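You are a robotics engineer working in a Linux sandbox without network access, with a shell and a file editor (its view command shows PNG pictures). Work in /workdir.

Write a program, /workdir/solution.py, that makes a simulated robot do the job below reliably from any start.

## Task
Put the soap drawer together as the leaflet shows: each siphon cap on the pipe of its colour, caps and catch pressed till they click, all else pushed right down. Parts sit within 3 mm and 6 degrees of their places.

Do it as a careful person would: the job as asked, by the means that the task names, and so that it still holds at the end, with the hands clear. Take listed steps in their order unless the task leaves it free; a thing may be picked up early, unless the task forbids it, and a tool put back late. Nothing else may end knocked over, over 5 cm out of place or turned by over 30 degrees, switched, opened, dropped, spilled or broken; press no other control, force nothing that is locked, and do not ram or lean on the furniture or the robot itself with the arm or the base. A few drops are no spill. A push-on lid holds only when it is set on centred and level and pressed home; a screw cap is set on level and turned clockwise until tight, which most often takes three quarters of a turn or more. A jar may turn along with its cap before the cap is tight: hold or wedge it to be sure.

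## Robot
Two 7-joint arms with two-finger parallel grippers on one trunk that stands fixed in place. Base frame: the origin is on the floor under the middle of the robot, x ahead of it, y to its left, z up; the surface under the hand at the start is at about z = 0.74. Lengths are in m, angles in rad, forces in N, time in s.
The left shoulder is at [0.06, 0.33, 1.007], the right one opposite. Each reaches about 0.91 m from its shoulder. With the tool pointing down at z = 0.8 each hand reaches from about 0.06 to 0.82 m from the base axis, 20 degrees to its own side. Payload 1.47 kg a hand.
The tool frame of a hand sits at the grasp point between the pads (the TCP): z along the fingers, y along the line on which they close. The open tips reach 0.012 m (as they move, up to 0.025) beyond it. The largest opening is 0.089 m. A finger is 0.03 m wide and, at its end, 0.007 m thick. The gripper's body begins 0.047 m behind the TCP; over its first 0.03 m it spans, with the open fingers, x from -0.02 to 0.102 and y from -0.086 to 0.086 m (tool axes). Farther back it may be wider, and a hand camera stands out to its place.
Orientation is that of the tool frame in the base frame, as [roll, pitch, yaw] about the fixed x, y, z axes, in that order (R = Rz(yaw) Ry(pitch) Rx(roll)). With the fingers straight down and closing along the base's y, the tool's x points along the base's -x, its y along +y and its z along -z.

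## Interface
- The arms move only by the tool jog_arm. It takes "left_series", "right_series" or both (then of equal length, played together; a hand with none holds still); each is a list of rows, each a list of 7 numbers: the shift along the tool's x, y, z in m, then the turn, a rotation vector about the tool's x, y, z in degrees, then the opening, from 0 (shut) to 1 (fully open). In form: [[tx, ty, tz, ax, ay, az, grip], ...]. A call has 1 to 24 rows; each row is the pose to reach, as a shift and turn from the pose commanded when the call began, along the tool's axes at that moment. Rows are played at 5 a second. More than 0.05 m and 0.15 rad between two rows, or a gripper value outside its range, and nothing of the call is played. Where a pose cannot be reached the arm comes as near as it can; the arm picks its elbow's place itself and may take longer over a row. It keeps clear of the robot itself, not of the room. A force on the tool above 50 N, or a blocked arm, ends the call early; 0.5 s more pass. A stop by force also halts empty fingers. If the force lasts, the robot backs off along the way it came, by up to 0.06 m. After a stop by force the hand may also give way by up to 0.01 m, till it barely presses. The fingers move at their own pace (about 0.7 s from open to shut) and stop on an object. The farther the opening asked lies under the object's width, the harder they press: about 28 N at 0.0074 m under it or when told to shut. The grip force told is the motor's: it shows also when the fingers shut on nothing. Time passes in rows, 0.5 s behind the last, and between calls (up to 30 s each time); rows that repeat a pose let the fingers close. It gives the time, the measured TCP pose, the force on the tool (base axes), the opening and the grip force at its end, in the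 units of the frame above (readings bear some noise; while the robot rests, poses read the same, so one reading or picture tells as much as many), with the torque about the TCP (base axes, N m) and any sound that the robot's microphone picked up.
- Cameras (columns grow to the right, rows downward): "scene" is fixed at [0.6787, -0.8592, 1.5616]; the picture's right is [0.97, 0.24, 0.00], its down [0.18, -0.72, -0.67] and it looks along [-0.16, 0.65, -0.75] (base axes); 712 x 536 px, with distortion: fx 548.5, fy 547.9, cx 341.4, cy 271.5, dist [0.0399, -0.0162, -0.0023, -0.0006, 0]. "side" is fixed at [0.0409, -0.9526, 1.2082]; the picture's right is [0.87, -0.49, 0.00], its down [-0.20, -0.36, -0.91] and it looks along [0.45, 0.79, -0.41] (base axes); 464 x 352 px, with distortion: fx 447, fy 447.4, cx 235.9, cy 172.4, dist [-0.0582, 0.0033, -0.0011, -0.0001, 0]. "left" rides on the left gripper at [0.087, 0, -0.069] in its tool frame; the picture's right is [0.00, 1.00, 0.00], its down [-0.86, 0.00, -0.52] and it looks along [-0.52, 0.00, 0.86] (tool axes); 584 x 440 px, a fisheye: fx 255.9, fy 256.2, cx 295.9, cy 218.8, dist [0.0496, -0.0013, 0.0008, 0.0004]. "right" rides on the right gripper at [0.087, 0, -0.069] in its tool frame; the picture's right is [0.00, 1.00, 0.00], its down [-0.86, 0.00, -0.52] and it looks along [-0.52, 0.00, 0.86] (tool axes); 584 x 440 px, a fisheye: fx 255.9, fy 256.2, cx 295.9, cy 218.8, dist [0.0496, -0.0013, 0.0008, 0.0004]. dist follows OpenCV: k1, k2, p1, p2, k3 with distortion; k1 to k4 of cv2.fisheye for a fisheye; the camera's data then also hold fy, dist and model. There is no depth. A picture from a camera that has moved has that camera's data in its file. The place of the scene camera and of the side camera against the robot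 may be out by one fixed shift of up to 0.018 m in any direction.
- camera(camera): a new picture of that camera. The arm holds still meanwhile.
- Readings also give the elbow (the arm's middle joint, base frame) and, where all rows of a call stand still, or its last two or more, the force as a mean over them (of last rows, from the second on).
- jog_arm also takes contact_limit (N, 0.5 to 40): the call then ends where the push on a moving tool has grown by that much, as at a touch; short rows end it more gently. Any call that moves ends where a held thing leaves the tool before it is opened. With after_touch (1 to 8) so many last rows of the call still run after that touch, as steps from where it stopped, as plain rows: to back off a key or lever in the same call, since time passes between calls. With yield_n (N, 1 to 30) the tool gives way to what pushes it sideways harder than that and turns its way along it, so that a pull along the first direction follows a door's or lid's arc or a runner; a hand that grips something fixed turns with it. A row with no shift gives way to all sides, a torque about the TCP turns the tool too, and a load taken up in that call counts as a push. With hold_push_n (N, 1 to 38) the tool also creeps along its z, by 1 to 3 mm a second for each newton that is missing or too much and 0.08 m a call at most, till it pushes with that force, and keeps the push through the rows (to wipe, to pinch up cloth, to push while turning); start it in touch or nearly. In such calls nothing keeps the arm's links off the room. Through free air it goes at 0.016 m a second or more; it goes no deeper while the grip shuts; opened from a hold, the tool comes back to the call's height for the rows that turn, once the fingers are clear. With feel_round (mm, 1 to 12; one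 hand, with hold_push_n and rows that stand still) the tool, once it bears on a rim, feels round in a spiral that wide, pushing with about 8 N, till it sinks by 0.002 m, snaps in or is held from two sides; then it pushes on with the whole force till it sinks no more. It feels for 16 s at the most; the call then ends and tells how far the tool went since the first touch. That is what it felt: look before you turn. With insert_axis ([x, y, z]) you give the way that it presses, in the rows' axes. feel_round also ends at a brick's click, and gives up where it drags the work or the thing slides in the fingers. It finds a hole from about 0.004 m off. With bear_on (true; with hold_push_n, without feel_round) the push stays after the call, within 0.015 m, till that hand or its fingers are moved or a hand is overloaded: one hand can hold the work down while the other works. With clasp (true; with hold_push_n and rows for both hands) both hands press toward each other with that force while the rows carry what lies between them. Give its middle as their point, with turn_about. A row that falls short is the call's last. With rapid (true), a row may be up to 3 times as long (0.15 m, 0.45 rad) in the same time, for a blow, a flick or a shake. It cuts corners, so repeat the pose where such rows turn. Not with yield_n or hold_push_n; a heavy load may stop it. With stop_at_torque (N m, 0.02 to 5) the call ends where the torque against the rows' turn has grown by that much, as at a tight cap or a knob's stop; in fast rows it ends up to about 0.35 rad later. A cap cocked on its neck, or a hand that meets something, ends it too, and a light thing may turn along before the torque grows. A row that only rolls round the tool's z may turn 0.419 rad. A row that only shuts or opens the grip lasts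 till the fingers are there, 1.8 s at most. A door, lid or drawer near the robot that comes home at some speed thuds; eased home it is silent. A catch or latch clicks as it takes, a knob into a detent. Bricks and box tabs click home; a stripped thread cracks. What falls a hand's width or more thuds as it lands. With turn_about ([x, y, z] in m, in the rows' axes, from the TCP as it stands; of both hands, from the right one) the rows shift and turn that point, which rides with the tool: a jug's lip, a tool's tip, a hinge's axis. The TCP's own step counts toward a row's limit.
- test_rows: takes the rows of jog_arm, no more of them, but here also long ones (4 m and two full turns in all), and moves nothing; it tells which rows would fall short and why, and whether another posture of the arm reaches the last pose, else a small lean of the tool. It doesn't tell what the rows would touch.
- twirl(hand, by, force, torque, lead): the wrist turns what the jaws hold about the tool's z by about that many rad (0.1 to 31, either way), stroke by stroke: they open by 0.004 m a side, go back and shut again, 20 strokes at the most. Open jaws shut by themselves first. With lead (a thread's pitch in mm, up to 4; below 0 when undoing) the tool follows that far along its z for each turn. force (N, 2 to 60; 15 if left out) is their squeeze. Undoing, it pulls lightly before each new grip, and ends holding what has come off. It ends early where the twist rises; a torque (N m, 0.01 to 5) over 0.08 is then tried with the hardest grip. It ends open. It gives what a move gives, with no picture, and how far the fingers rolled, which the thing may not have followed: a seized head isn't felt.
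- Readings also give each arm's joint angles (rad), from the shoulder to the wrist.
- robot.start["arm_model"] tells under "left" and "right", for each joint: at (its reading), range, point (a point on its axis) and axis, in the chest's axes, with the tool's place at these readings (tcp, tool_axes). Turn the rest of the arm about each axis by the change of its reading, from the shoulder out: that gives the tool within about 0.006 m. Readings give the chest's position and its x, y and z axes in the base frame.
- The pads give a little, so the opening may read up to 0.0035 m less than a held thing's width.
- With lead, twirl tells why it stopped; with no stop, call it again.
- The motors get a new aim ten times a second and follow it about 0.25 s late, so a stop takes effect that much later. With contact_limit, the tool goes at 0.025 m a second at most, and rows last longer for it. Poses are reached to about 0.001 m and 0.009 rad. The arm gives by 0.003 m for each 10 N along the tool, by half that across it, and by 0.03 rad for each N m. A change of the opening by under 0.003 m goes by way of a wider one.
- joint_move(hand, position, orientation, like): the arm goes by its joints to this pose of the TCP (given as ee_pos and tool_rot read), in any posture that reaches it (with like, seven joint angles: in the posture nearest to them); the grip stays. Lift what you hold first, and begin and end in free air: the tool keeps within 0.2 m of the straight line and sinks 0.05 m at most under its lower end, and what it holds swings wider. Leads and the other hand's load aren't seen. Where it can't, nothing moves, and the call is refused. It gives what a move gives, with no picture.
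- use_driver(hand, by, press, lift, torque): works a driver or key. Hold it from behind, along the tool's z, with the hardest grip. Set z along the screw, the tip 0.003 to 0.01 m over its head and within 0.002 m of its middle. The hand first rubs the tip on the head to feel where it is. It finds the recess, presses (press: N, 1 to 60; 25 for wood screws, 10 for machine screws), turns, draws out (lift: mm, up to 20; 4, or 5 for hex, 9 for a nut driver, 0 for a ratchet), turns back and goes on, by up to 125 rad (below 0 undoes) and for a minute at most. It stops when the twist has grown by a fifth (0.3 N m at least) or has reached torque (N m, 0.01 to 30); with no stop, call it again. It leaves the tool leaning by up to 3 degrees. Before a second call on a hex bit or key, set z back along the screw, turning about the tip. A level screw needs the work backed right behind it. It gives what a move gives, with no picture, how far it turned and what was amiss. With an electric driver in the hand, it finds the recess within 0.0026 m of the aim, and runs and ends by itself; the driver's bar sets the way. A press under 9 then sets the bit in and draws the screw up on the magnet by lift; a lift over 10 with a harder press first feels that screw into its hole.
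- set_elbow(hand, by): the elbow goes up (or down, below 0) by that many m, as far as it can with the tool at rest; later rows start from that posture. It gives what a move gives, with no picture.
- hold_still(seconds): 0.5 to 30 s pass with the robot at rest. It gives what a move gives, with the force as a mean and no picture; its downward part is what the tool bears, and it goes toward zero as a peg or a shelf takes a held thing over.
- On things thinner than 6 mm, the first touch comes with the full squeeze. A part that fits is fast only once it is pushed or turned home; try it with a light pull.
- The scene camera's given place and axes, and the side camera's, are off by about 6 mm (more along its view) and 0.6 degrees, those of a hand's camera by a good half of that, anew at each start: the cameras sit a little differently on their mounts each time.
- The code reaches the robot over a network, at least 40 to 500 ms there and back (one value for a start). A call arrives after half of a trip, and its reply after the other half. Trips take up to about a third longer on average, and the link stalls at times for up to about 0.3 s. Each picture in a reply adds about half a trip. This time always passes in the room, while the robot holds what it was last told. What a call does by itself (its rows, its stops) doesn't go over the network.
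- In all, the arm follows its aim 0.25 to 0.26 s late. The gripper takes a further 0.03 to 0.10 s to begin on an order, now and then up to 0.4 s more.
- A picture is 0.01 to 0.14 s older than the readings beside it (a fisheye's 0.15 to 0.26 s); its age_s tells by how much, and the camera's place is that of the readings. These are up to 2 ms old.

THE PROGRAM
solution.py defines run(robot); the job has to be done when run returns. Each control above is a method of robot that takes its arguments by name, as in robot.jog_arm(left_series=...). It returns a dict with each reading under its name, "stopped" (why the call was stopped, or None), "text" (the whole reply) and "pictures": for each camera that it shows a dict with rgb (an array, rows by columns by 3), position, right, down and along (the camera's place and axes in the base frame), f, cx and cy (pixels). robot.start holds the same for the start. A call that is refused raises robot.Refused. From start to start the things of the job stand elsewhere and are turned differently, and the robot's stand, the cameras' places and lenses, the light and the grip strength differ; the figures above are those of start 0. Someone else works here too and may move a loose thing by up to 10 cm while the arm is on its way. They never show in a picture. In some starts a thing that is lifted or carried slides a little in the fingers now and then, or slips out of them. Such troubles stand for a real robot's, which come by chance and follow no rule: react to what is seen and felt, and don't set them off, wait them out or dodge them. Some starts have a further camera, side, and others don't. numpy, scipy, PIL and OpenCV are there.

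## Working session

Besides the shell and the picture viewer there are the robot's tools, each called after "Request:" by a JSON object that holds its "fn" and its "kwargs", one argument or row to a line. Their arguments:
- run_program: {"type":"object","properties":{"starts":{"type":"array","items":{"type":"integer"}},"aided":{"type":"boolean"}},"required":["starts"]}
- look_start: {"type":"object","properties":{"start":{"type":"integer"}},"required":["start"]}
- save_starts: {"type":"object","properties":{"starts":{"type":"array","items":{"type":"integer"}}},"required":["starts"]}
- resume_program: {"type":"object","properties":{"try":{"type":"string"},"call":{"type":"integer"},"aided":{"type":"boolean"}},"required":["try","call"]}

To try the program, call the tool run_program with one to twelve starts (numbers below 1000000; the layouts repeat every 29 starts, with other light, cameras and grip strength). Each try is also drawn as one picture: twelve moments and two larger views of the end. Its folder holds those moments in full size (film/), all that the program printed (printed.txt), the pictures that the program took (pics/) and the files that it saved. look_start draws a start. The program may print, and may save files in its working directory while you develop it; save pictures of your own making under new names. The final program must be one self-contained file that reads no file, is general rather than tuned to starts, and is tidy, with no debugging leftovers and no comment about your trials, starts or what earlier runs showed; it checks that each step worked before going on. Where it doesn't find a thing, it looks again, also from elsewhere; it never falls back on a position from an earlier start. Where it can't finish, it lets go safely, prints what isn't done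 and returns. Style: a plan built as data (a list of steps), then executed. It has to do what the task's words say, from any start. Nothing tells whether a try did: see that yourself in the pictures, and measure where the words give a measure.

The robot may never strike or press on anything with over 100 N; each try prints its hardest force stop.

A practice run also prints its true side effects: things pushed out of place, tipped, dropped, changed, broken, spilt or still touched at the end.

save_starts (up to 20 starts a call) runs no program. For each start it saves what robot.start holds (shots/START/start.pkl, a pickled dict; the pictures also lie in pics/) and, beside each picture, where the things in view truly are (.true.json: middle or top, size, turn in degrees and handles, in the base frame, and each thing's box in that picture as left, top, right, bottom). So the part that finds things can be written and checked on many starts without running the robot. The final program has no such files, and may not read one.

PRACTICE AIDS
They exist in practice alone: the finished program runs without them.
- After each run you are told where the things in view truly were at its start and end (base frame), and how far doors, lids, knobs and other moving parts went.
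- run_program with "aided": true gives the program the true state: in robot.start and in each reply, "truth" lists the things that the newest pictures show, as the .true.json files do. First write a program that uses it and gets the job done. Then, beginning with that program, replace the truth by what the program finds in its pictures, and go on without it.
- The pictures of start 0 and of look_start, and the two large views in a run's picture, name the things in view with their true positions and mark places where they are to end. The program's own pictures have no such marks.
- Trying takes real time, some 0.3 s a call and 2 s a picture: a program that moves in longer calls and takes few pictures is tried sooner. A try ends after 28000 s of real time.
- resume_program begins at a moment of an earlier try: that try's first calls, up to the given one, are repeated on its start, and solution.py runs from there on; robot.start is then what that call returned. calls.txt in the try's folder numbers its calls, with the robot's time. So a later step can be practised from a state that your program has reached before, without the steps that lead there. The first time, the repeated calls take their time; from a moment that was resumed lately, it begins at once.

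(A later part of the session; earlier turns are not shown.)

View /workdir/v/sc0.png

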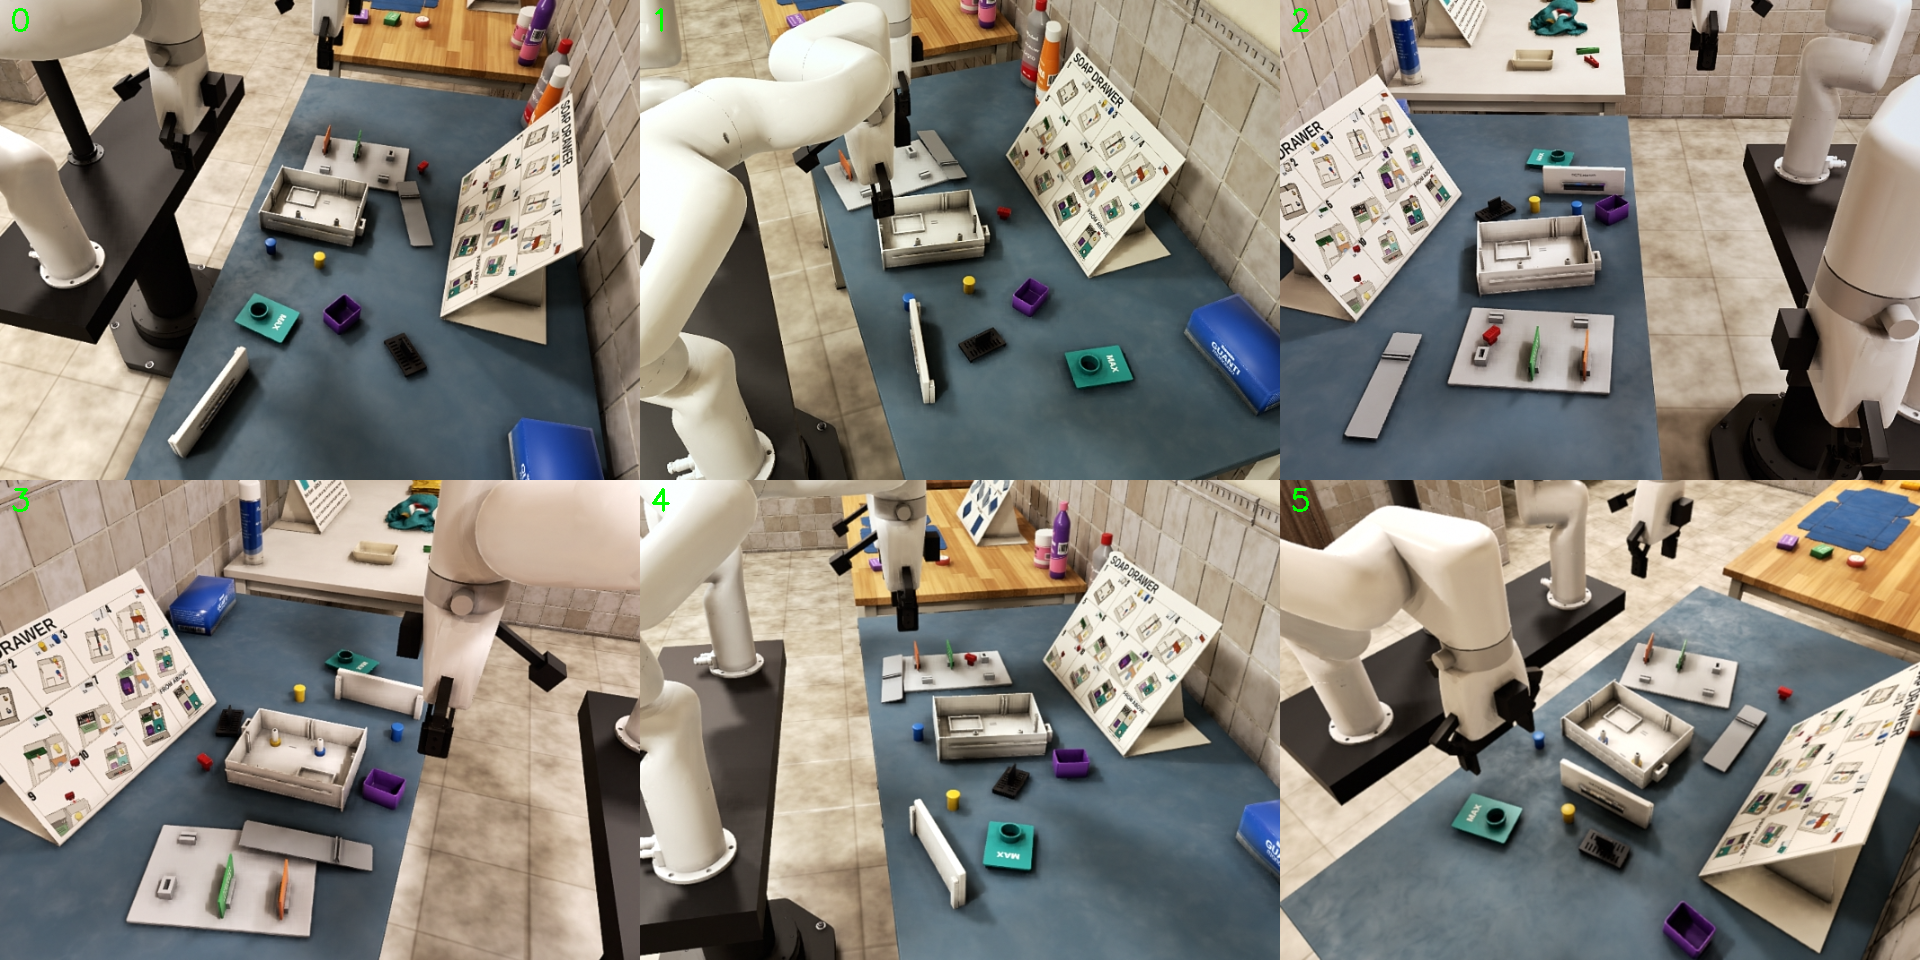

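View /workdir/v/sc1.png

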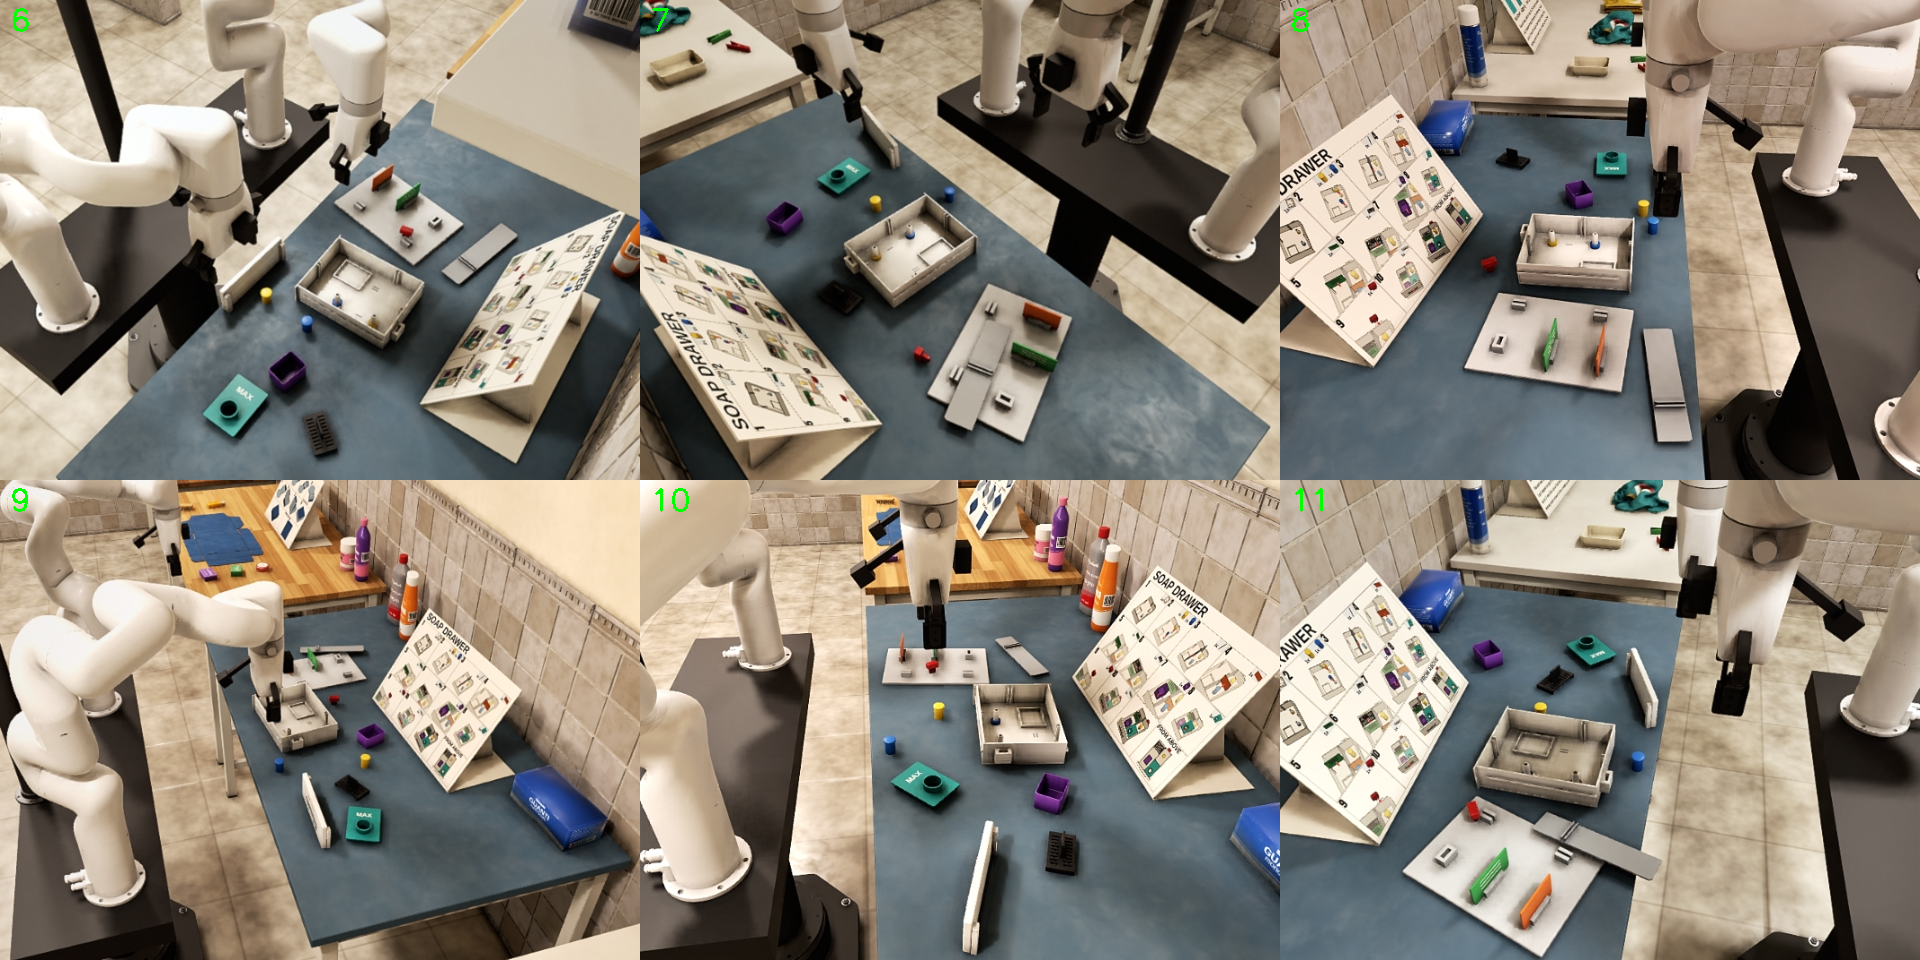

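View /workdir/v/sc2.png

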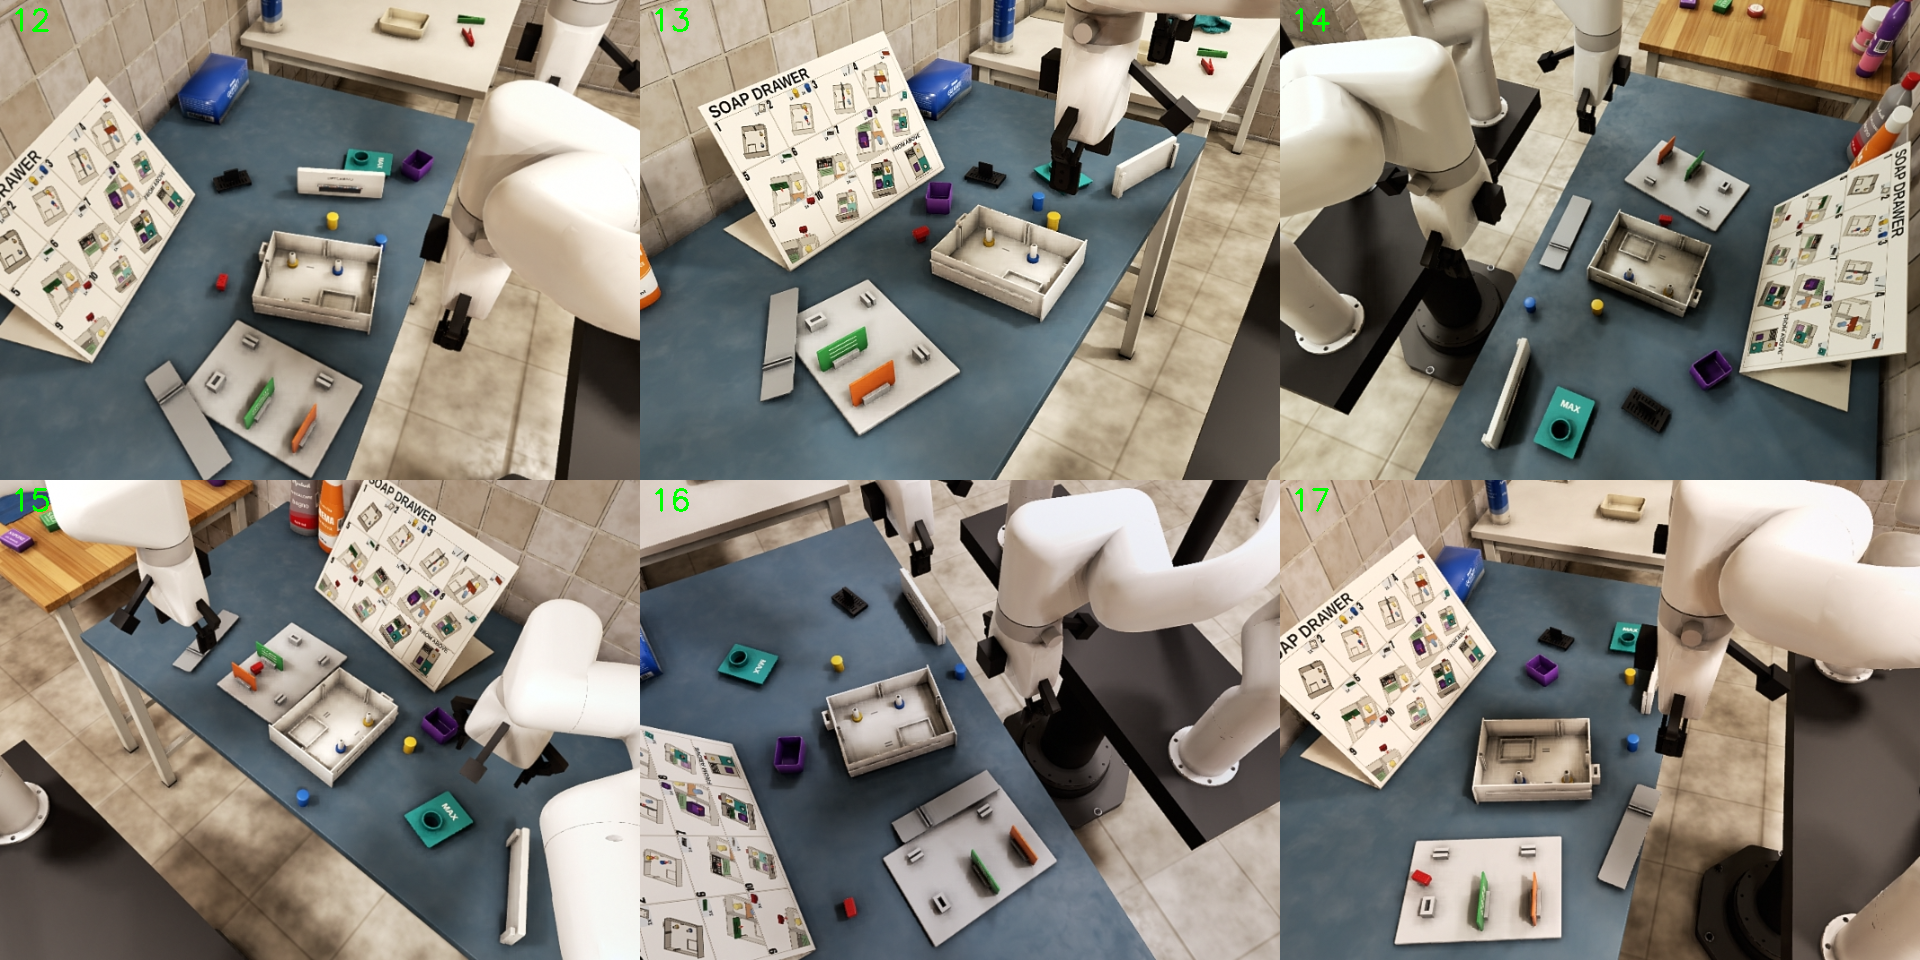

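```bash
cd /workdir; cat > t2.py <<'E'
import pickle, json, glob, numpy as np, cv2
T={}
for s in range(29):
    d={}
    for f in glob.glob(f'shots/{s}/pics/*.true.json'):
        for t in json.load(open(f))['things']: d[t['name']]=t
    T[s]=d
names=sorted(set(n for d in T.values() for n in d))
for n in names:
    if 'leaflet' in n or 'orange' in n or 'green' in n:
        print(n,set((T[s][n]['tilt'],T[s][n]['centre'][2]) for s in T if n in T[s])); 
        if 'leaflet' not in n: continue
    print(n, set(tuple(T[s][n]['size']) for s in T if n in T[s]))
    o=[]
    for s in T:
        if n in T[s]:
            t=T[s][n]
            o.append(f"{s}:({t['centre'][0]:.2f},{t['centre'][1]:.2f}"+(f",z{t['centre'][2]}" if 'long' in n or 'catch' in n else '')+(f",{t['yaw']:.0f}" if 'cap' not in n else '')+(f",T{t['tilt']}" if t['tilt'] else '')+')')
    print('  ',' '.join(o))
E
python3 t2.py
```

```text
black powder sieve {(0.076, 0.043, 0.04)}
   0:(0.75,-0.38,128) 1:(0.51,-0.24,-168) 2:(0.76,-0.14,-137) 3:(0.84,-0.12,-76) 4:(0.60,-0.23,54) 5:(0.64,-0.23,-168) 6:(0.64,-0.25,-36) 7:(0.74,-0.07,-77) 8:(0.79,-0.36,-19) 9:(0.63,-0.20,116) 10:(0.60,-0.38,-110) 11:(0.70,-0.30,-112) 12:(0.91,-0.31,44) 13:(0.70,-0.27,5) 14:(0.69,-0.28,167) 15:(0.84,-0.30,-139) 16:(0.51,-0.34,-71) 17:(0.72,-0.24,168) 18:(0.78,-0.34,-92) 19:(0.68,-0.23,-150) 20:(0.68,-0.22,89) 21:(0.77,-0.22,153) 22:(0.66,-0.41,62) 23:(0.58,-0.28,-160) 24:(0.63,-0.31,144) 25:(0.76,-0.29,101) 26:(0.72,-0.32,-109) 27:(0.63,-0.21,2) 28:(0.71,-0.17,75)
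blue siphon cap {(0.024, 0.024, 0.032)}
   0:(0.45,-0.20) 1:(0.41,-0.11) 2:(0.59,-0.14) 3:(0.52,-0.18) 4:(0.45,-0.05) 5:(0.39,-0.13) 6:(0.49,-0.08) 7:(0.41,-0.14) 8:(0.43,-0.10) 9:(0.48,-0.09) 10:(0.35,-0.08) 11:(0.49,-0.09) 12:(0.55,-0.26) 13:(0.56,-0.23) 14:(0.41,-0.16) 15:(0.43,-0.06) 16:(0.38,-0.04) 17:(0.47,0.03) 18:(0.54,-0.17) 19:(0.42,-0.25) 20:(0.51,-0.07) 21:(0.58,-0.20) 22:(0.50,-0.39) 23:(0.38,-0.10) 24:(0.43,0.00) 25:(0.59,-0.25) 26:(0.56,-0.22) 27:(0.37,-0.04) 28:(0.48,0.02)
green liquid gate {(0, 0.77)}
grey draining rack {(0.17, 0.25, 0.024)}
   0:(0.57,0.14,-90) 1:(0.47,0.30,-83) 3:(0.69,0.21,-77) 4:(0.57,0.22,-91) 5:(0.49,0.24,-69) 6:(0.48,0.29,-101) 7:(0.59,0.22,-68) 8:(0.59,0.20,-95) 10:(0.48,0.24,-98) 11:(0.65,0.16,-108) 12:(0.62,0.11,-97) 13:(0.62,0.23,-110) 14:(0.63,0.27,-107) 15:(0.65,0.19,-89) 16:(0.55,0.30,-84) 17:(0.64,0.38,-73) 18:(0.63,0.22,-92) 19:(0.55,0.25,-88) 20:(0.52,0.32,-82) 21:(0.61,0.21,-88) 22:(0.53,0.17,-94) 23:(0.59,0.37,-100) 24:(0.55,0.26,-89) 26:(0.57,0.18,-96) 27:(0.54,0.38,-67) 28:(0.62,0.23,-90)
guest soap {(0.075, 0.05, 0.022)}
   25:(0.55,0.97,-82)
long grey divider {(0.015, 0.202, 0.048)}
   0:(0.73,-0.01,z0.748,106,T90) 1:(0.62,0.32,z0.752,-175,T79) 2:(0.87,0.33,z0.747,91,T90) 3:(0.60,0.13,z0.758,12,T90) 4:(0.42,0.20,z0.75,-175,T101) 5:(0.69,0.14,z0.747,-82,T90) 6:(0.68,0.29,z0.747,83,T90) 7:(0.65,0.21,z0.754,-155,T90) 8:(0.41,0.27,z0.747,-78,T90) 9:(0.78,0.42,z0.752,-94,T102) 10:(0.69,0.26,z0.747,-71,T90) 11:(0.53,0.10,z0.753,76,T104) 12:(0.72,0.20,z0.752,-121,T79) 13:(0.73,0.29,z0.754,-129,T107) 14:(0.41,0.04,z0.747,95,T90) 15:(0.59,0.39,z0.747,18,T90) 16:(0.54,0.20,z0.752,96,T102) 17:(0.43,0.22,z0.747,88,T90) 18:(0.55,0.16,z0.771,-110,T17) 19:(0.73,0.27,z0.747,95,T90) 20:(0.76,0.06,z0.747,88,T90) 21:(0.83,0.29,z0.747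,-112,T90) 22:(0.53,0.12,z0.772,-94) 23:(0.39,0.25,z0.747,-92,T90) 24:(0.55,0.21,z0.772,-89) 25:(0.86,0.18,z0.747,-92,T90) 26:(0.71,0.26,z0.749,-144,T93) 27:(0.62,0.23,z0.747,-167,T90) 28:(0.74,0.18,z0.755,102,T90)
peg tub {(0.1, 0.13, 0.035)}
   20:(0.65,-0.94,-90)
purple gel cup {(0.046, 0.06, 0.036)}
   0:(0.63,-0.33,-33) 1:(0.64,-0.17,-57) 2:(0.52,-0.13,129) 3:(0.51,-0.02,79) 4:(0.72,-0.21,83) 5:(0.82,-0.26,86) 6:(0.52,-0.19,-11) 7:(0.72,-0.31,-74) 8:(0.60,-0.20,29) 9:(0.74,-0.04,-72) 10:(0.62,-0.26,-33) 11:(0.87,-0.34,47) 12:(0.55,-0.50,-18) 13:(0.73,-0.14,-153) 14:(0.78,-0.17,142) 15:(0.74,-0.15,171) 16:(0.76,-0.02,-25) 17:(0.71,-0.12,-117) 18:(0.78,-0.17,-2) 19:(0.69,-0.07,-111) 20:(0.69,-0.12,-90) 21:(0.83,-0.03,-20) 22:(0.69,-0.08,103) 23:(0.70,-0.25,-129) 24:(0.64,-0.17,-79) 25:(0.84,-0.30,-146) 26:(0.58,-0.31,-152) 27:(0.46,-0.07,-63) 28:(0.80,-0.19,-97)
red line peg {(0.08, 0.024, 0.016)}
   20:(0.46,-0.96,-65)
red release catch {(0.028, 0.015, 0.028)}
   0:(0.74,0.14,z0.754,62) 1:(0.68,0.07,z0.754,145) 2:(0.72,0.24,z0.762,54) 3:(0.83,0.01,z0.754,-26) 4:(0.61,0.23,z0.762,-48) 5:(0.71,0.31,z0.754,3) 6:(0.53,0.24,z0.762,-168) 7:(0.70,0.13,z0.754,-72,T90) 8:(0.74,0.05,z0.754,-144) 9:(0.70,0.14,z0.754,165) 10:(0.46,0.20,z0.762,22) 11:(0.73,0.09,z0.762,-54) 12:(0.79,-0.05,z0.754,-75) 13:(0.70,-0.03,z0.754,64) 14:(0.61,0.13,z0.754,10) 15:(0.60,0.23,z0.762,-10) 16:(0.76,0.29,z0.754,82) 17:(0.74,0.40,z0.762,171) 18:(0.68,0.24,z0.762,35) 19:(0.69,-0.00,z0.754,-43) 20:(0.61,0.40,z0.762,-138) 21:(0.68,0.32,z0.754,-89,T90) 22:(0.68,0.04,z0.754,-55) 23:(0.70,0.37,z0.762,-68) 24:(0.61,0.41,z0.754,51) 25:(0.75,0.18,z0.762,-50) 26:(0.66,0.16,z0.762,-120) 27:(0.62,0.40,z0.762,135) 28:(0.60,0.37,z0.754,-130)
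short orange divider {(0, 0.772)}
soap drawer leaflet {(0, 0.873)}
soap drawer leaflet {(0.42, 0.193, 0.265)}
   1:(0.87,0.06,-89) 6:(0.85,0.12,-89)
soap drawer shell {(0.168, 0.226, 0.052)}
   0:(0.52,-0.06,-93) 1:(0.52,0.07,-99) 2:(0.66,0.03,98) 3:(0.68,-0.05,-90) 4:(0.60,-0.07,-95) 5:(0.53,-0.01,-93) 6:(0.54,0.05,-89) 7:(0.58,-0.07,-90) 8:(0.58,0.00,-90) 9:(0.57,0.08,-173) 10:(0.61,-0.06,173) 11:(0.64,-0.06,90) 12:(0.63,-0.12,-79) 13:(0.54,-0.04,-90) 14:(0.62,0.01,-95) 15:(0.61,0.01,-91) 16:(0.57,0.00,-97) 17:(0.64,0.12,107) 18:(0.58,-0.02,-104) 19:(0.48,0.01,-172) 20:(0.56,0.08,-92) 21:(0.62,-0.01,75) 22:(0.53,-0.12,-2) 23:(0.56,0.09,-84) 24:(0.59,0.02,-16) 25:(0.72,-0.09,77) 26:(0.59,-0.07,89) 27:(0.54,0.10,-88) 28:(0.66,-0.00,-90)
teal softener cover {(0.074, 0.102, 0.029)}
   0:(0.49,-0.37,-104) 1:(0.69,-0.35,-99) 2:(0.66,-0.36,-100) 3:(0.66,-0.40,73) 4:(0.56,-0.40,162) 5:(0.45,-0.32,111) 6:(0.48,-0.30,0) 7:(0.55,-0.35,99) 8:(0.53,-0.36,3) 9:(0.61,-0.33,-24) 10:(0.41,-0.20,44) 11:(0.65,-0.42,47) 12:(0.65,-0.48,102) 13:(0.57,-0.35,64) 14:(0.56,-0.35,-2) 15:(0.57,-0.27,-108) 16:(0.77,-0.27,44) 17:(0.55,-0.29,-177) 18:(0.61,-0.37,119) 19:(0.48,-0.35,11) 20:(0.58,-0.23,90) 21:(0.57,-0.32,26) 22:(0.71,-0.28,-172) 23:(0.63,-0.13,105) 24:(0.43,-0.29,-3) 25:(0.60,-0.44,-110) 26:(0.70,-0.47,-131) 27:(0.41,-0.23,-17) 28:(0.72,-0.40,83)
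white front panel {(0.182, 0.024, 0.068)}
   0:(0.46,-0.55,74) 1:(0.40,-0.23,-99) 2:(0.58,-0.23,178) 3:(0.58,-0.27,-6) 4:(0.44,-0.42,104) 5:(0.58,-0.16,7) 6:(0.33,-0.05,-93) 7:(0.41,-0.39,-101) 8:(0.40,-0.26,-86) 9:(0.51,-0.28,-93) 10:(0.46,-0.44,-110) 11:(0.52,-0.29,-68) 12:(0.68,-0.37,-162) 13:(0.43,-0.43,72) 14:(0.45,-0.34,95) 15:(0.55,-0.43,26) 16:(0.39,-0.23,90) 17:(0.46,-0.15,-89) 18:(0.46,-0.39,81) 19:(0.63,-0.15,-179) 20:(0.48,-0.23,92) 21:(0.70,-0.46,12) 22:(0.50,-0.50,41) 23:(0.37,-0.28,-95) 24:(0.42,-0.18,-172) 25:(0.60,-0.32,167) 26:(0.43,-0.29,-106) 27:(0.36,0.10,-76) 28:(0.49,-0.29,-88)
yellow siphon cap {(0.024, 0.024, 0.032)}
   0:(0.56,-0.21) 1:(0.54,-0.10) 2:(0.68,-0.15) 3:(0.74,-0.24) 4:(0.48,-0.28) 5:(0.55,-0.23) 6:(0.38,-0.07) 7:(0.55,-0.22) 8:(0.45,-0.17) 9:(0.69,-0.13) 10:(0.46,0.03) 11:(0.70,-0.18) 12:(0.66,-0.27) 13:(0.51,-0.19) 14:(0.54,-0.12) 15:(0.66,-0.14) 16:(0.60,-0.18) 17:(0.52,-0.15) 18:(0.70,-0.16) 19:(0.53,-0.21) 20:(0.54,-0.16) 21:(0.69,-0.19) 22:(0.65,-0.17) 23:(0.40,-0.16) 24:(0.35,-0.06) 25:(0.53,-0.13) 26:(0.66,-0.21) 27:(0.62,-0.06) 28:(0.59,-0.21)
```

```bash
cd /workdir; cat > base.py <<'E'
import numpy as np, cv2, pickle, os, time
from scipy.spatial.transform import Rotation as Rot

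def rpy(r): return Rot.from_euler('xyz', r).as_matrix()
def Rz(a): return Rot.from_rotvec([0,0,a]).as_matrix()
def Ry(a): return Rot.from_rotvec([0,a,0]).as_matrix()
def Rx(a): return Rot.from_rotvec([a,0,0]).as_matrix()
DOWN=np.diag([-1.,1,-1])
CAM=np.array([0.087,0,-0.069]); ALONG=np.array([-0.517,0,0.856])
class Bot:
    def __init__(s,robot):
        s.r=robot; s.last=robot.start; s.cmd={}; s.grip={}; s.pics=[]
        for h in ('left','right'):
            s.cmd[h]=s.pose(h); s.grip[h]=min(1,s.last[h+'_opening']/0.089)
    def pose(s,h): return np.array(s.last[h+'_ee_pos']), rpy(s.last[h+'_tool_rot'])
    def move(s,h,p,R=None,grip=None,step=0.045,**kw):
        p0,R0=s.cmd[h]; p=np.array(p,float)
        if R is None: R=R0
        if grip is not None: s.grip[h]=grip
        rv=Rot.from_matrix(R0.T@R).as_rotvec()
        n=int(max(1,np.ceil(np.linalg.norm(p-p0)/step),np.ceil(np.linalg.norm(rv)/0.14)))
        d=(p-p0); i=0
        while i<n:
            m=min(24,n-i); pc,Rc=s.cmd[h]; rows=[]
            for k in range(1,m+1):
                f=(i+k)/n; pk=p0+d*f; Rk=R0@Rot.from_rotvec(rv*f).as_matrix()
                rows.append([*map(float,Rc.T@(pk-pc)),*map(float,np.degrees(Rot.from_matrix(Rc.T@Rk).as_rotvec())),s.grip[h]])
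            s.last=s.r.jog_arm(**{h+'_series':rows},**kw); s.cmd[h]=(pk,Rk); i+=m
            pm,Rm=s.pose(h)
            if s.last['stopped'] or np.linalg.norm(pm-pk)>0.01:
                print('STOP',s.last['stopped'],pm-pk,s.last['text'][:300]); s.cmd[h]=(pm,Rm); break
        return s.last
    def look(s,h,target,dist,yaw=0,pitch=0):
        R=Rz(yaw)@Ry(-pitch)@DOWN
        p=np.array(target)-R@ALONG*dist-R@CAM
        s.move(h,p,R); return s.snap(h)
    def snap(s,c):
        r=s.r.camera(camera=c); p=r['pictures'][c]; p['cam']=c; p['truth']=r.get('truth'); s.pics.append(p); return p
    def save(s): pickle.dump(s.pics,open('pics.pkl','wb'))
E
cat > exp.py <<'E'
def run(robot):
    b=Bot(robot); print(os.getcwd(), os.listdir('.')); print(robot.start['truth'][:2])
    b.move('right',[0.35,-0.45,1.05])
    print(b.last['text']); print(b.last.keys(), b.last['pictures'].keys())
    c=np.array([0.867,0.061,0.873]); up=np.array([0.589,0,0.808])
    b.look('left',c+[0,0,0.02],0.27,0,0.3)
    for v in (0.09,0.0,-0.09):
        for y in (0.15,0.05,-0.05,-0.15):
            b.look('left',c+up*v+[0,y,0],0.165,0,0.33 if v>-0.05 else 0.15)
    b.save()
E
cat base.py exp.py > solution.py
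```

```text
(no output)
```

Request:
{"fn": "run_program", "kwargs": {
  "starts": [1],
  "aided": true
}}

```text
start 1: the program ran to its end; ended at 26 s after 27 calls; force stops 0; side effects: none; picture: runs/003_start1/film.png
truly, at the start (base frame, m): soap drawer shell middle [0.515, 0.066, 0.766], turned -99.0 degrees; long grey divider middle [0.617, 0.317, 0.752], turned -175.0 degrees; short orange divider middle [0.385, 0.32, 0.772], turned -83.0 degrees; green liquid gate middle [0.464, 0.33, 0.77], turned -83.0 degrees; purple gel cup middle [0.638, -0.173, 0.758], turned -57.0 degrees; black powder sieve middle [0.514, -0.24, 0.76], turned -168.0 degrees; teal softener cover middle [0.69, -0.353, 0.754], turned -99.0 degrees; white front panel middle [0.398, -0.232, 0.774], turned -99.0 degrees; blue siphon cap middle [0.413, -0.108, 0.756], turned 41.0 degrees; yellow siphon cap middle [0.537, -0.104, 0.756], turned -133.0 degrees; red release catch middle [0.679, 0.067, 0.754], turned 145.0 degrees; grey draining rack middle [0.473, 0.296, 0.752], turned -83.0 degrees; soap drawer leaflet middle [0.867, 0.061, 0.873], turned -89.0 degrees
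truly, at the end (base frame, m): soap drawer shell middle [0.515, 0.066, 0.766], turned -99.0 degrees; long grey divider middle [0.617, 0.317, 0.752], turned -175.0 degrees; short orange divider middle [0.385, 0.32, 0.772], turned -83.0 degrees; green liquid gate middle [0.464, 0.33, 0.77], turned -83.0 degrees; purple gel cup middle [0.638, -0.173, 0.758], turned -57.0 degrees; black powder sieve middle [0.514, -0.24, 0.76], turned -168.0 degrees; teal softener cover middle [0.69, -0.353, 0.754], turned -99.0 degrees; white front panel middle [0.398, -0.232, 0.774], turned -99.0 degrees; blue siphon cap middle [0.413, -0.108, 0.756], turned 41.0 degrees; yellow siphon cap middle [0.537, -0.104, 0.756], turned -133.0 degrees; red release catch middle [0.679, 0.067, 0.754], turned 145.0 degrees; soap drawer leaflet middle [0.867, 0.061, 0.873], turned -89.0 degrees; scouring cream bottle middle [0.95, 0.45, 0.85], turned -105.0 degrees; grey draining rack middle [0.473, 0.296, 0.752], turned -83.0 degrees; descaler bottle middle [0.96, 0.55, 0.86], turned -78.0 degrees
4, 1.478, -2.719]
left_elbow: [0.3174, 0.2259, 1.1153]
l
STOP None [-0.02569467 -0.0387      0.02200865] time: 15.1
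left_ee_pos: [0.8195, 0.1723, 0.9639]
left_tool_rot: [3.14, 0.324, 3.136]
left_force: [0.4, -0.3, 0.7]
left_moment: [0.0, 0.01, 0.0]
left_opening: 0.089
left_grip_force: 0.0
left_joint angles: [0.208, 1.147, 0.101, 0.374, -0.173, 1.307, -2.894]
left_elbow: [0.3404, 0.2642, 1.0786]
left ha
STOP None [-0.02559467  0.0593      0.02020865] time: 16.4
left_ee_pos: [0.8196, 0.1703, 0.9621]
left_tool_rot: [3.138, 0.324, 3.138]
left_force: [-1.1, -0.1, -0.2]
left_moment: [-0.03, 0.02, 0.0]
left_opening: 0.089
left_grip_force: 0.0
left_joint angles: [0.209, 1.141, 0.098, 0.391, -0.173, 1.299, -2.889]
left_elbow: [0.3394, 0.2647, 1.0828]
le
STOP None [-0.02599467  0.1564      0.01940865] time: 17.8
left_ee_pos: [0.8192, 0.1674, 0.9613]
left_tool_rot: [3.138, 0.324, 3.138]
left_force: [-0.4, -1.3, 0.0]
left_moment: [-0.01, 0.0, -0.01]
left_opening: 0.089
left_grip_force: 0.1
left_joint angles: [0.213, 1.14, 0.096, 0.396, -0.171, 1.293, -2.885]
left_elbow: [0.3406, 0.2637, 1.0802]
lef
STOP None [-0.02669467  0.2451      0.01810865] time: 19.1
left_ee_pos: [0.8185, 0.1561, 0.96]
left_tool_rot: [3.14, 0.332, 3.138]
left_force: [-0.9, 0.4, 0.0]
left_moment: [0.04, 0.0, -0.01]
left_opening: 0.089
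left_grip_force: 0.0
left_joint angles: [0.229, 1.141, 0.096, 0.4, -0.176, 1.283, -2.868]
left_elbow: [0.3387, 0.2574, 1.0813]
left hand
STOP None [-0.00247056  0.099       0.00263788] time: 22.3
left_ee_pos: [0.8024, 0.21, 0.8746]
left_tool_rot: [3.14, 0.148, 3.139]
left_force: [-0.2, -0.2, -0.5]
left_moment: [0.0, -0.05, 0.0]
left_opening: 0.089
left_grip_force: 0.0
left_joint angles: [0.134, 1.232, 0.161, 0.414, -0.183, 1.354, -2.939]
left_elbow: [0.3505, 0.2832, 1.0555]
left h
STOP None [-0.00407056  0.19        0.00163788] time: 23.7
left_ee_pos: [0.8008, 0.201, 0.8736]
left_tool_rot: [3.14, 0.148, 3.139]
left_force: [-0.3, 0.3, 0.3]
left_moment: [-0.02, -0.01, -0.03]
left_opening: 0.089
left_grip_force: 0.1
left_joint angles: [0.148, 1.237, 0.157, 0.408, -0.182, 1.356, -2.927]
left_elbow: [0.3502, 0.277, 1.0534]
left
STOP None [-0.00587056  0.2792      0.00153788] time: 25.1
left_ee_pos: [0.799, 0.1902, 0.8735]
left_tool_rot: [3.14, 0.148, 3.139]
left_force: [0.3, -0.3, 1.0]
left_moment: [0.0, -0.02, 0.0]
left_opening: 0.089
left_grip_force: 0.1
left_joint angles: [0.168, 1.251, 0.154, 0.382, -0.18, 1.368, -2.915]
left_elbow: [0.3521, 0.2748, 1.0503]
left han
```

```bash
cd /workdir; ls runs/003_start1 runs/003_start1/*/ | head -100 | tr '\n' ' '; head -c 3000 runs/003_start1/printed.txt; head -5 runs/003_start1/calls.txt | cut -c1-300
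```

```text
runs/003_start1: calls.txt film film.png pics pics.pkl printed.txt solution.py  runs/003_start1/film/: 00_0s.png 01_0s.png 02_7s.png 03_7s.png 04_13s.png 05_13s.png 06_19s.png 07_19s.png 08_25s.png 09_25s.png 10_26s.png 11_26s.png  runs/003_start1/pics/: 000_left.json 000_left.png 000_right.json 000_right.png 000_scene.json 000_scene.png 000_side.json 000_side.png 004_left.json 004_left.png 006_left.json 006_left.png 008_left.json 008_left.png 010_left.json 010_left.png 013_left.json 013_left.png 015_left.json 015_left.png 017_left.json 017_left.png 019_left.json 019_left.png 022_left.json 022_left.png 024_left.json 024_left.png 026_left.json 026_left.png 028_left.json 028_left.png 031_left.json 031_left.png /workdir/runs/003_start1 ['.link', 'solution.py', 'printed.txt', 'pics']
[{'name': 'soap drawer shell', 'centre': [0.515, 0.066, 0.766], 'size': [0.168, 0.226, 0.052], 'yaw': -99.0, 'tilt': 0, 'foot_top_z': [0.74, 0.792]}, {'name': 'long grey divider', 'centre': [0.617, 0.317, 0.752], 'size': [0.015, 0.202, 0.048], 'yaw': -175.0, 'tilt': 79, 'foot_top_z': [0.74, 0.764]}]
time: 2.8
left_ee_pos: [0.4896, 0.213, 1.0008]
left_tool_rot: [3.142, 0.0, 3.141]
left_force: [-0.5, -0.3, -0.2]
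left_moment: [-0.02, 0.03, -0.03]
left_opening: 0.089
left_grip_force: 0.0
left_joint angles: [1.784, -0.543, -1.278, 2.026, -0.534, 1.326, -2.447]
left_elbow: [0.1371, 0.4557, 1.2671]
right_ee_pos: [0.3485, -0.4467, 1.0516]
right_tool_rot: [3.142, 0.0, 3.14]
right_force: [-0.3, -0.3, 0.1]
right_moment: [0.01, 0.02, -0.02]
right_opening: 0.0889
right_grip_force: 0.1
right_joint angles: [0.803, -0.937, -0.754, 2.274, -0.585, 1.637, -2.889]
right_elbow: [-0.0614, -0.5078, 1.2099]
right joints allow a turn about the tool's z of: [6.283, -1.047]
chest position: [-0.0002, -0.0, 1.007]
chest axes: [[1.0, 0.0, 0.0], [0.0, 1.0, 0.0], [0.0, 0.0, 1.0]]
dict_keys(['stopped', 'text', 'time', 'left_ee_pos', 'left_tool_rot', 'left_force', 'left_moment', 'left_opening', 'left_grip_force', 'left_joint angles', 'left_elbow', 'right_ee_pos', 'right_tool_rot', 'right_force', 'right_moment', 'right_opening', 'right_grip_force', 'right_joint angles', 'right_elbow', "right joints allow a turn about the tool's z of", 'chest position', 'chest axes', 'truth', 'pictures']) dict_keys([])
STOP None [-0.01694912  0.0111     -0.00073774] time: 7.4
left_ee_pos: [0.7519, 0.0721, 1.0316]
left_tool_rot: [-3.141, 0.279, -3.142]
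left_force: [-0.5, 0.5, -0.3]
left_moment: [0.03, -0.03, -0.05]
left_opening: 0.089
left_grip_force: 0.0
left_joint angles: [0.342, 1.016, 0.237, 0.398, -0.319, 1.484, -2.712]
left_elbow: [0.3169, 0.2237, 1.1177]

STOP None [-0.14470467 -0.1369      0.01628865] time: 8.8
left_ee_pos: [0.7535, 0.0741, 1.0309]
left_tool_rot: [-3.14, 0.281, 3.142]
left_force: [-0.5, -0.8, -0.6]
left_moment: [0.02, 0.0, 0.01]
left_opening: 0.089
left_grip_force: 0.0
left_joint angles: [0.346, 1.04, 0.23, 0.356, -0.314, 1.499, -2.723]
left_elbow: [0.3169, 0.2272, 1.1109]
left h
STOP None [-0.14290467 -0.0355      0.01618865] time: 10.2
left_ee_pos: [0.7553, 0.0755, 1.0308]
left_tool_rot: [-3.138, 0.284, -3.14]
left_force: [-0.4, -0.3, -0.2]
left_moment: [-0.03, 0.01, 0.01]
left_opening: 0.089
left_grip_force: 0.0
left_joint angles: [0.344, 1.045, 0.223, 0.346, -0.309, 1.496, -2.726]
left_elbow: [0.3202, 0.2293, 1.1072]

STOP None [-0.14310467  0.0643      0.01588865] time: 11.6
left_ee_pos: [0.7551, 0.0753, 1.0305]
left_tool_rot: [-3.14, 0.284, -3.14]
left_force: [-0.3, -0.2, 0.6]
left_moment: [-0.02, -0.02, -0.01]
left_opening: 0.089
left_grip_force: 0.1
left_joint angles: [0.344, 1.037, 0.222, 0.361, -0.309, 1.491, -2.724]
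left_elbow: [0.3186, 0.2221, 1.1123]

STOP None [-0.14280467  0.1627      0.01 2.8 s jog_arm
2 7.4 s jog_arm
3 7.6 s camera
4 8.8 s jog_arm
5 9.1 s camera
```

```bash
cd /workdir; grep -a "left hand" runs/003_start1/printed.txt | head -3; python3 -c "
import cv2,numpy as np
f=['004','015','026','031']
ims=[cv2.imread(f'runs/003_start1/pics/{k}_left.png') for k in f]
cv2.imwrite('v/a.png',cv2.resize(np.vstack([np.hstack(ims[:2]),np.hstack(ims[2:])]),None,fx=1.6,fy=1.6,interpolation=cv2.INTER_CUBIC))"
```

```text
left hand
```

View /workdir/v/a.png

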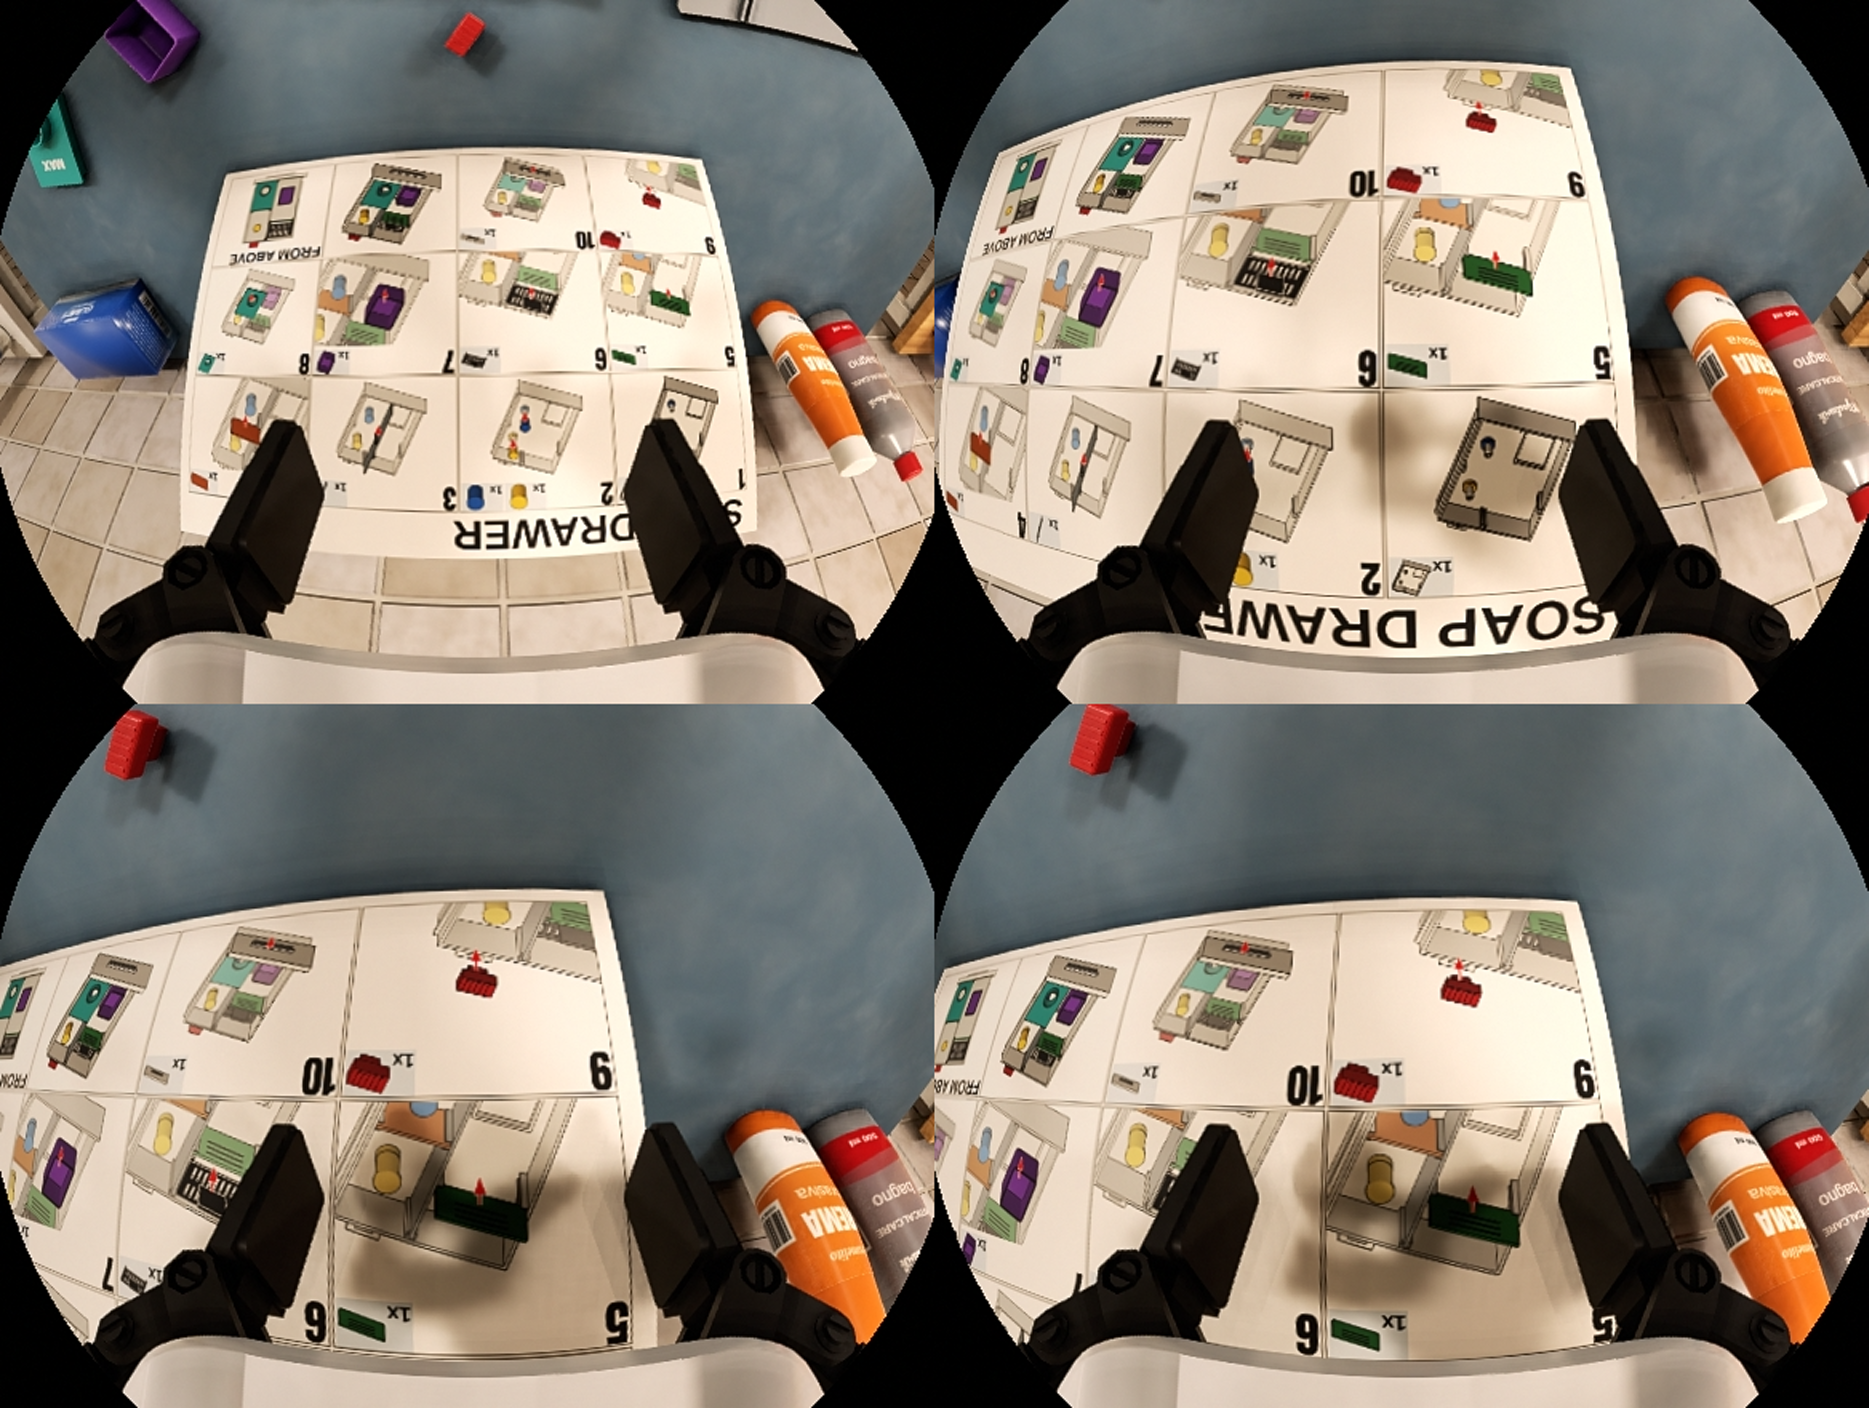

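```bash
cd /workdir; cat > exp.py <<'E'
def run(robot):
    b=Bot(robot)
    T={t['name']:t for t in robot.start['truth']}
    b.move('right',[0.35,-0.45,1.05])
    c=np.array([0.867,0.061,0.873]); up=np.array([0.589,0,0.808])
    for v,pt in ((0.07,0.8),(-0.03,0.6),(-0.11,0.5)):
        for y in (0.11,0.0,-0.11):
            b.look('left',c+up*v+[0,y,0],0.18,0,pt)
    b.move('left',[0.55,0.1,1.0],DOWN)
    s=np.array(T['soap drawer shell']['centre'])
    for yaw in (0,-1.57,1.57):
        b.look('left',s,0.24,yaw,-0.3)
    for dx,dy,yaw,pt in ((0.07,0.03,0,-0.1),(0.07,-0.04,0,-0.1),(0.11,0,0,-0.54),(-0.11,0,0,-0.54),(0,0,0,-0.54),(-0.11,0,0,0.1),(0.05,-0.08,-1.57,0),(-0.05,-0.08,-1.57,0),(0.05,0.08,1.57,0),(-0.05,0.08,1.57,0),(-0.1,0,1.57,-0.2),(0.11,0,1.57,-0.2)):
        b.look('left',s+[dx,dy,0],0.185,yaw,pt)
    for n in ('long grey divider','short orange divider','green liquid gate','red release catch'):
        for yaw,pt in ((0,0),(1.2,-0.1),(0,-0.54)):
            b.look('left',T[n]['centre'],0.16,yaw,pt)
    b.move('left',[0.4,0.45,1.05],DOWN)
    for n in ('purple gel cup','black powder sieve','teal softener cover','white front panel','yellow siphon cap'):
        for yaw,pt in ((0,0.15),(1.4,0.15),(-1.4,0.15),(0,-0.54)):
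            p,R=b.cmd['right']; b.move('right',[p[0],p[1],0.9])
            b.look('right',T[n]['centre'],0.17 if 'panel' not in n else 0.21,yaw,pt)
    b.save()
E
cat base.py exp.py > solution.py
```

```text
(no output)
```

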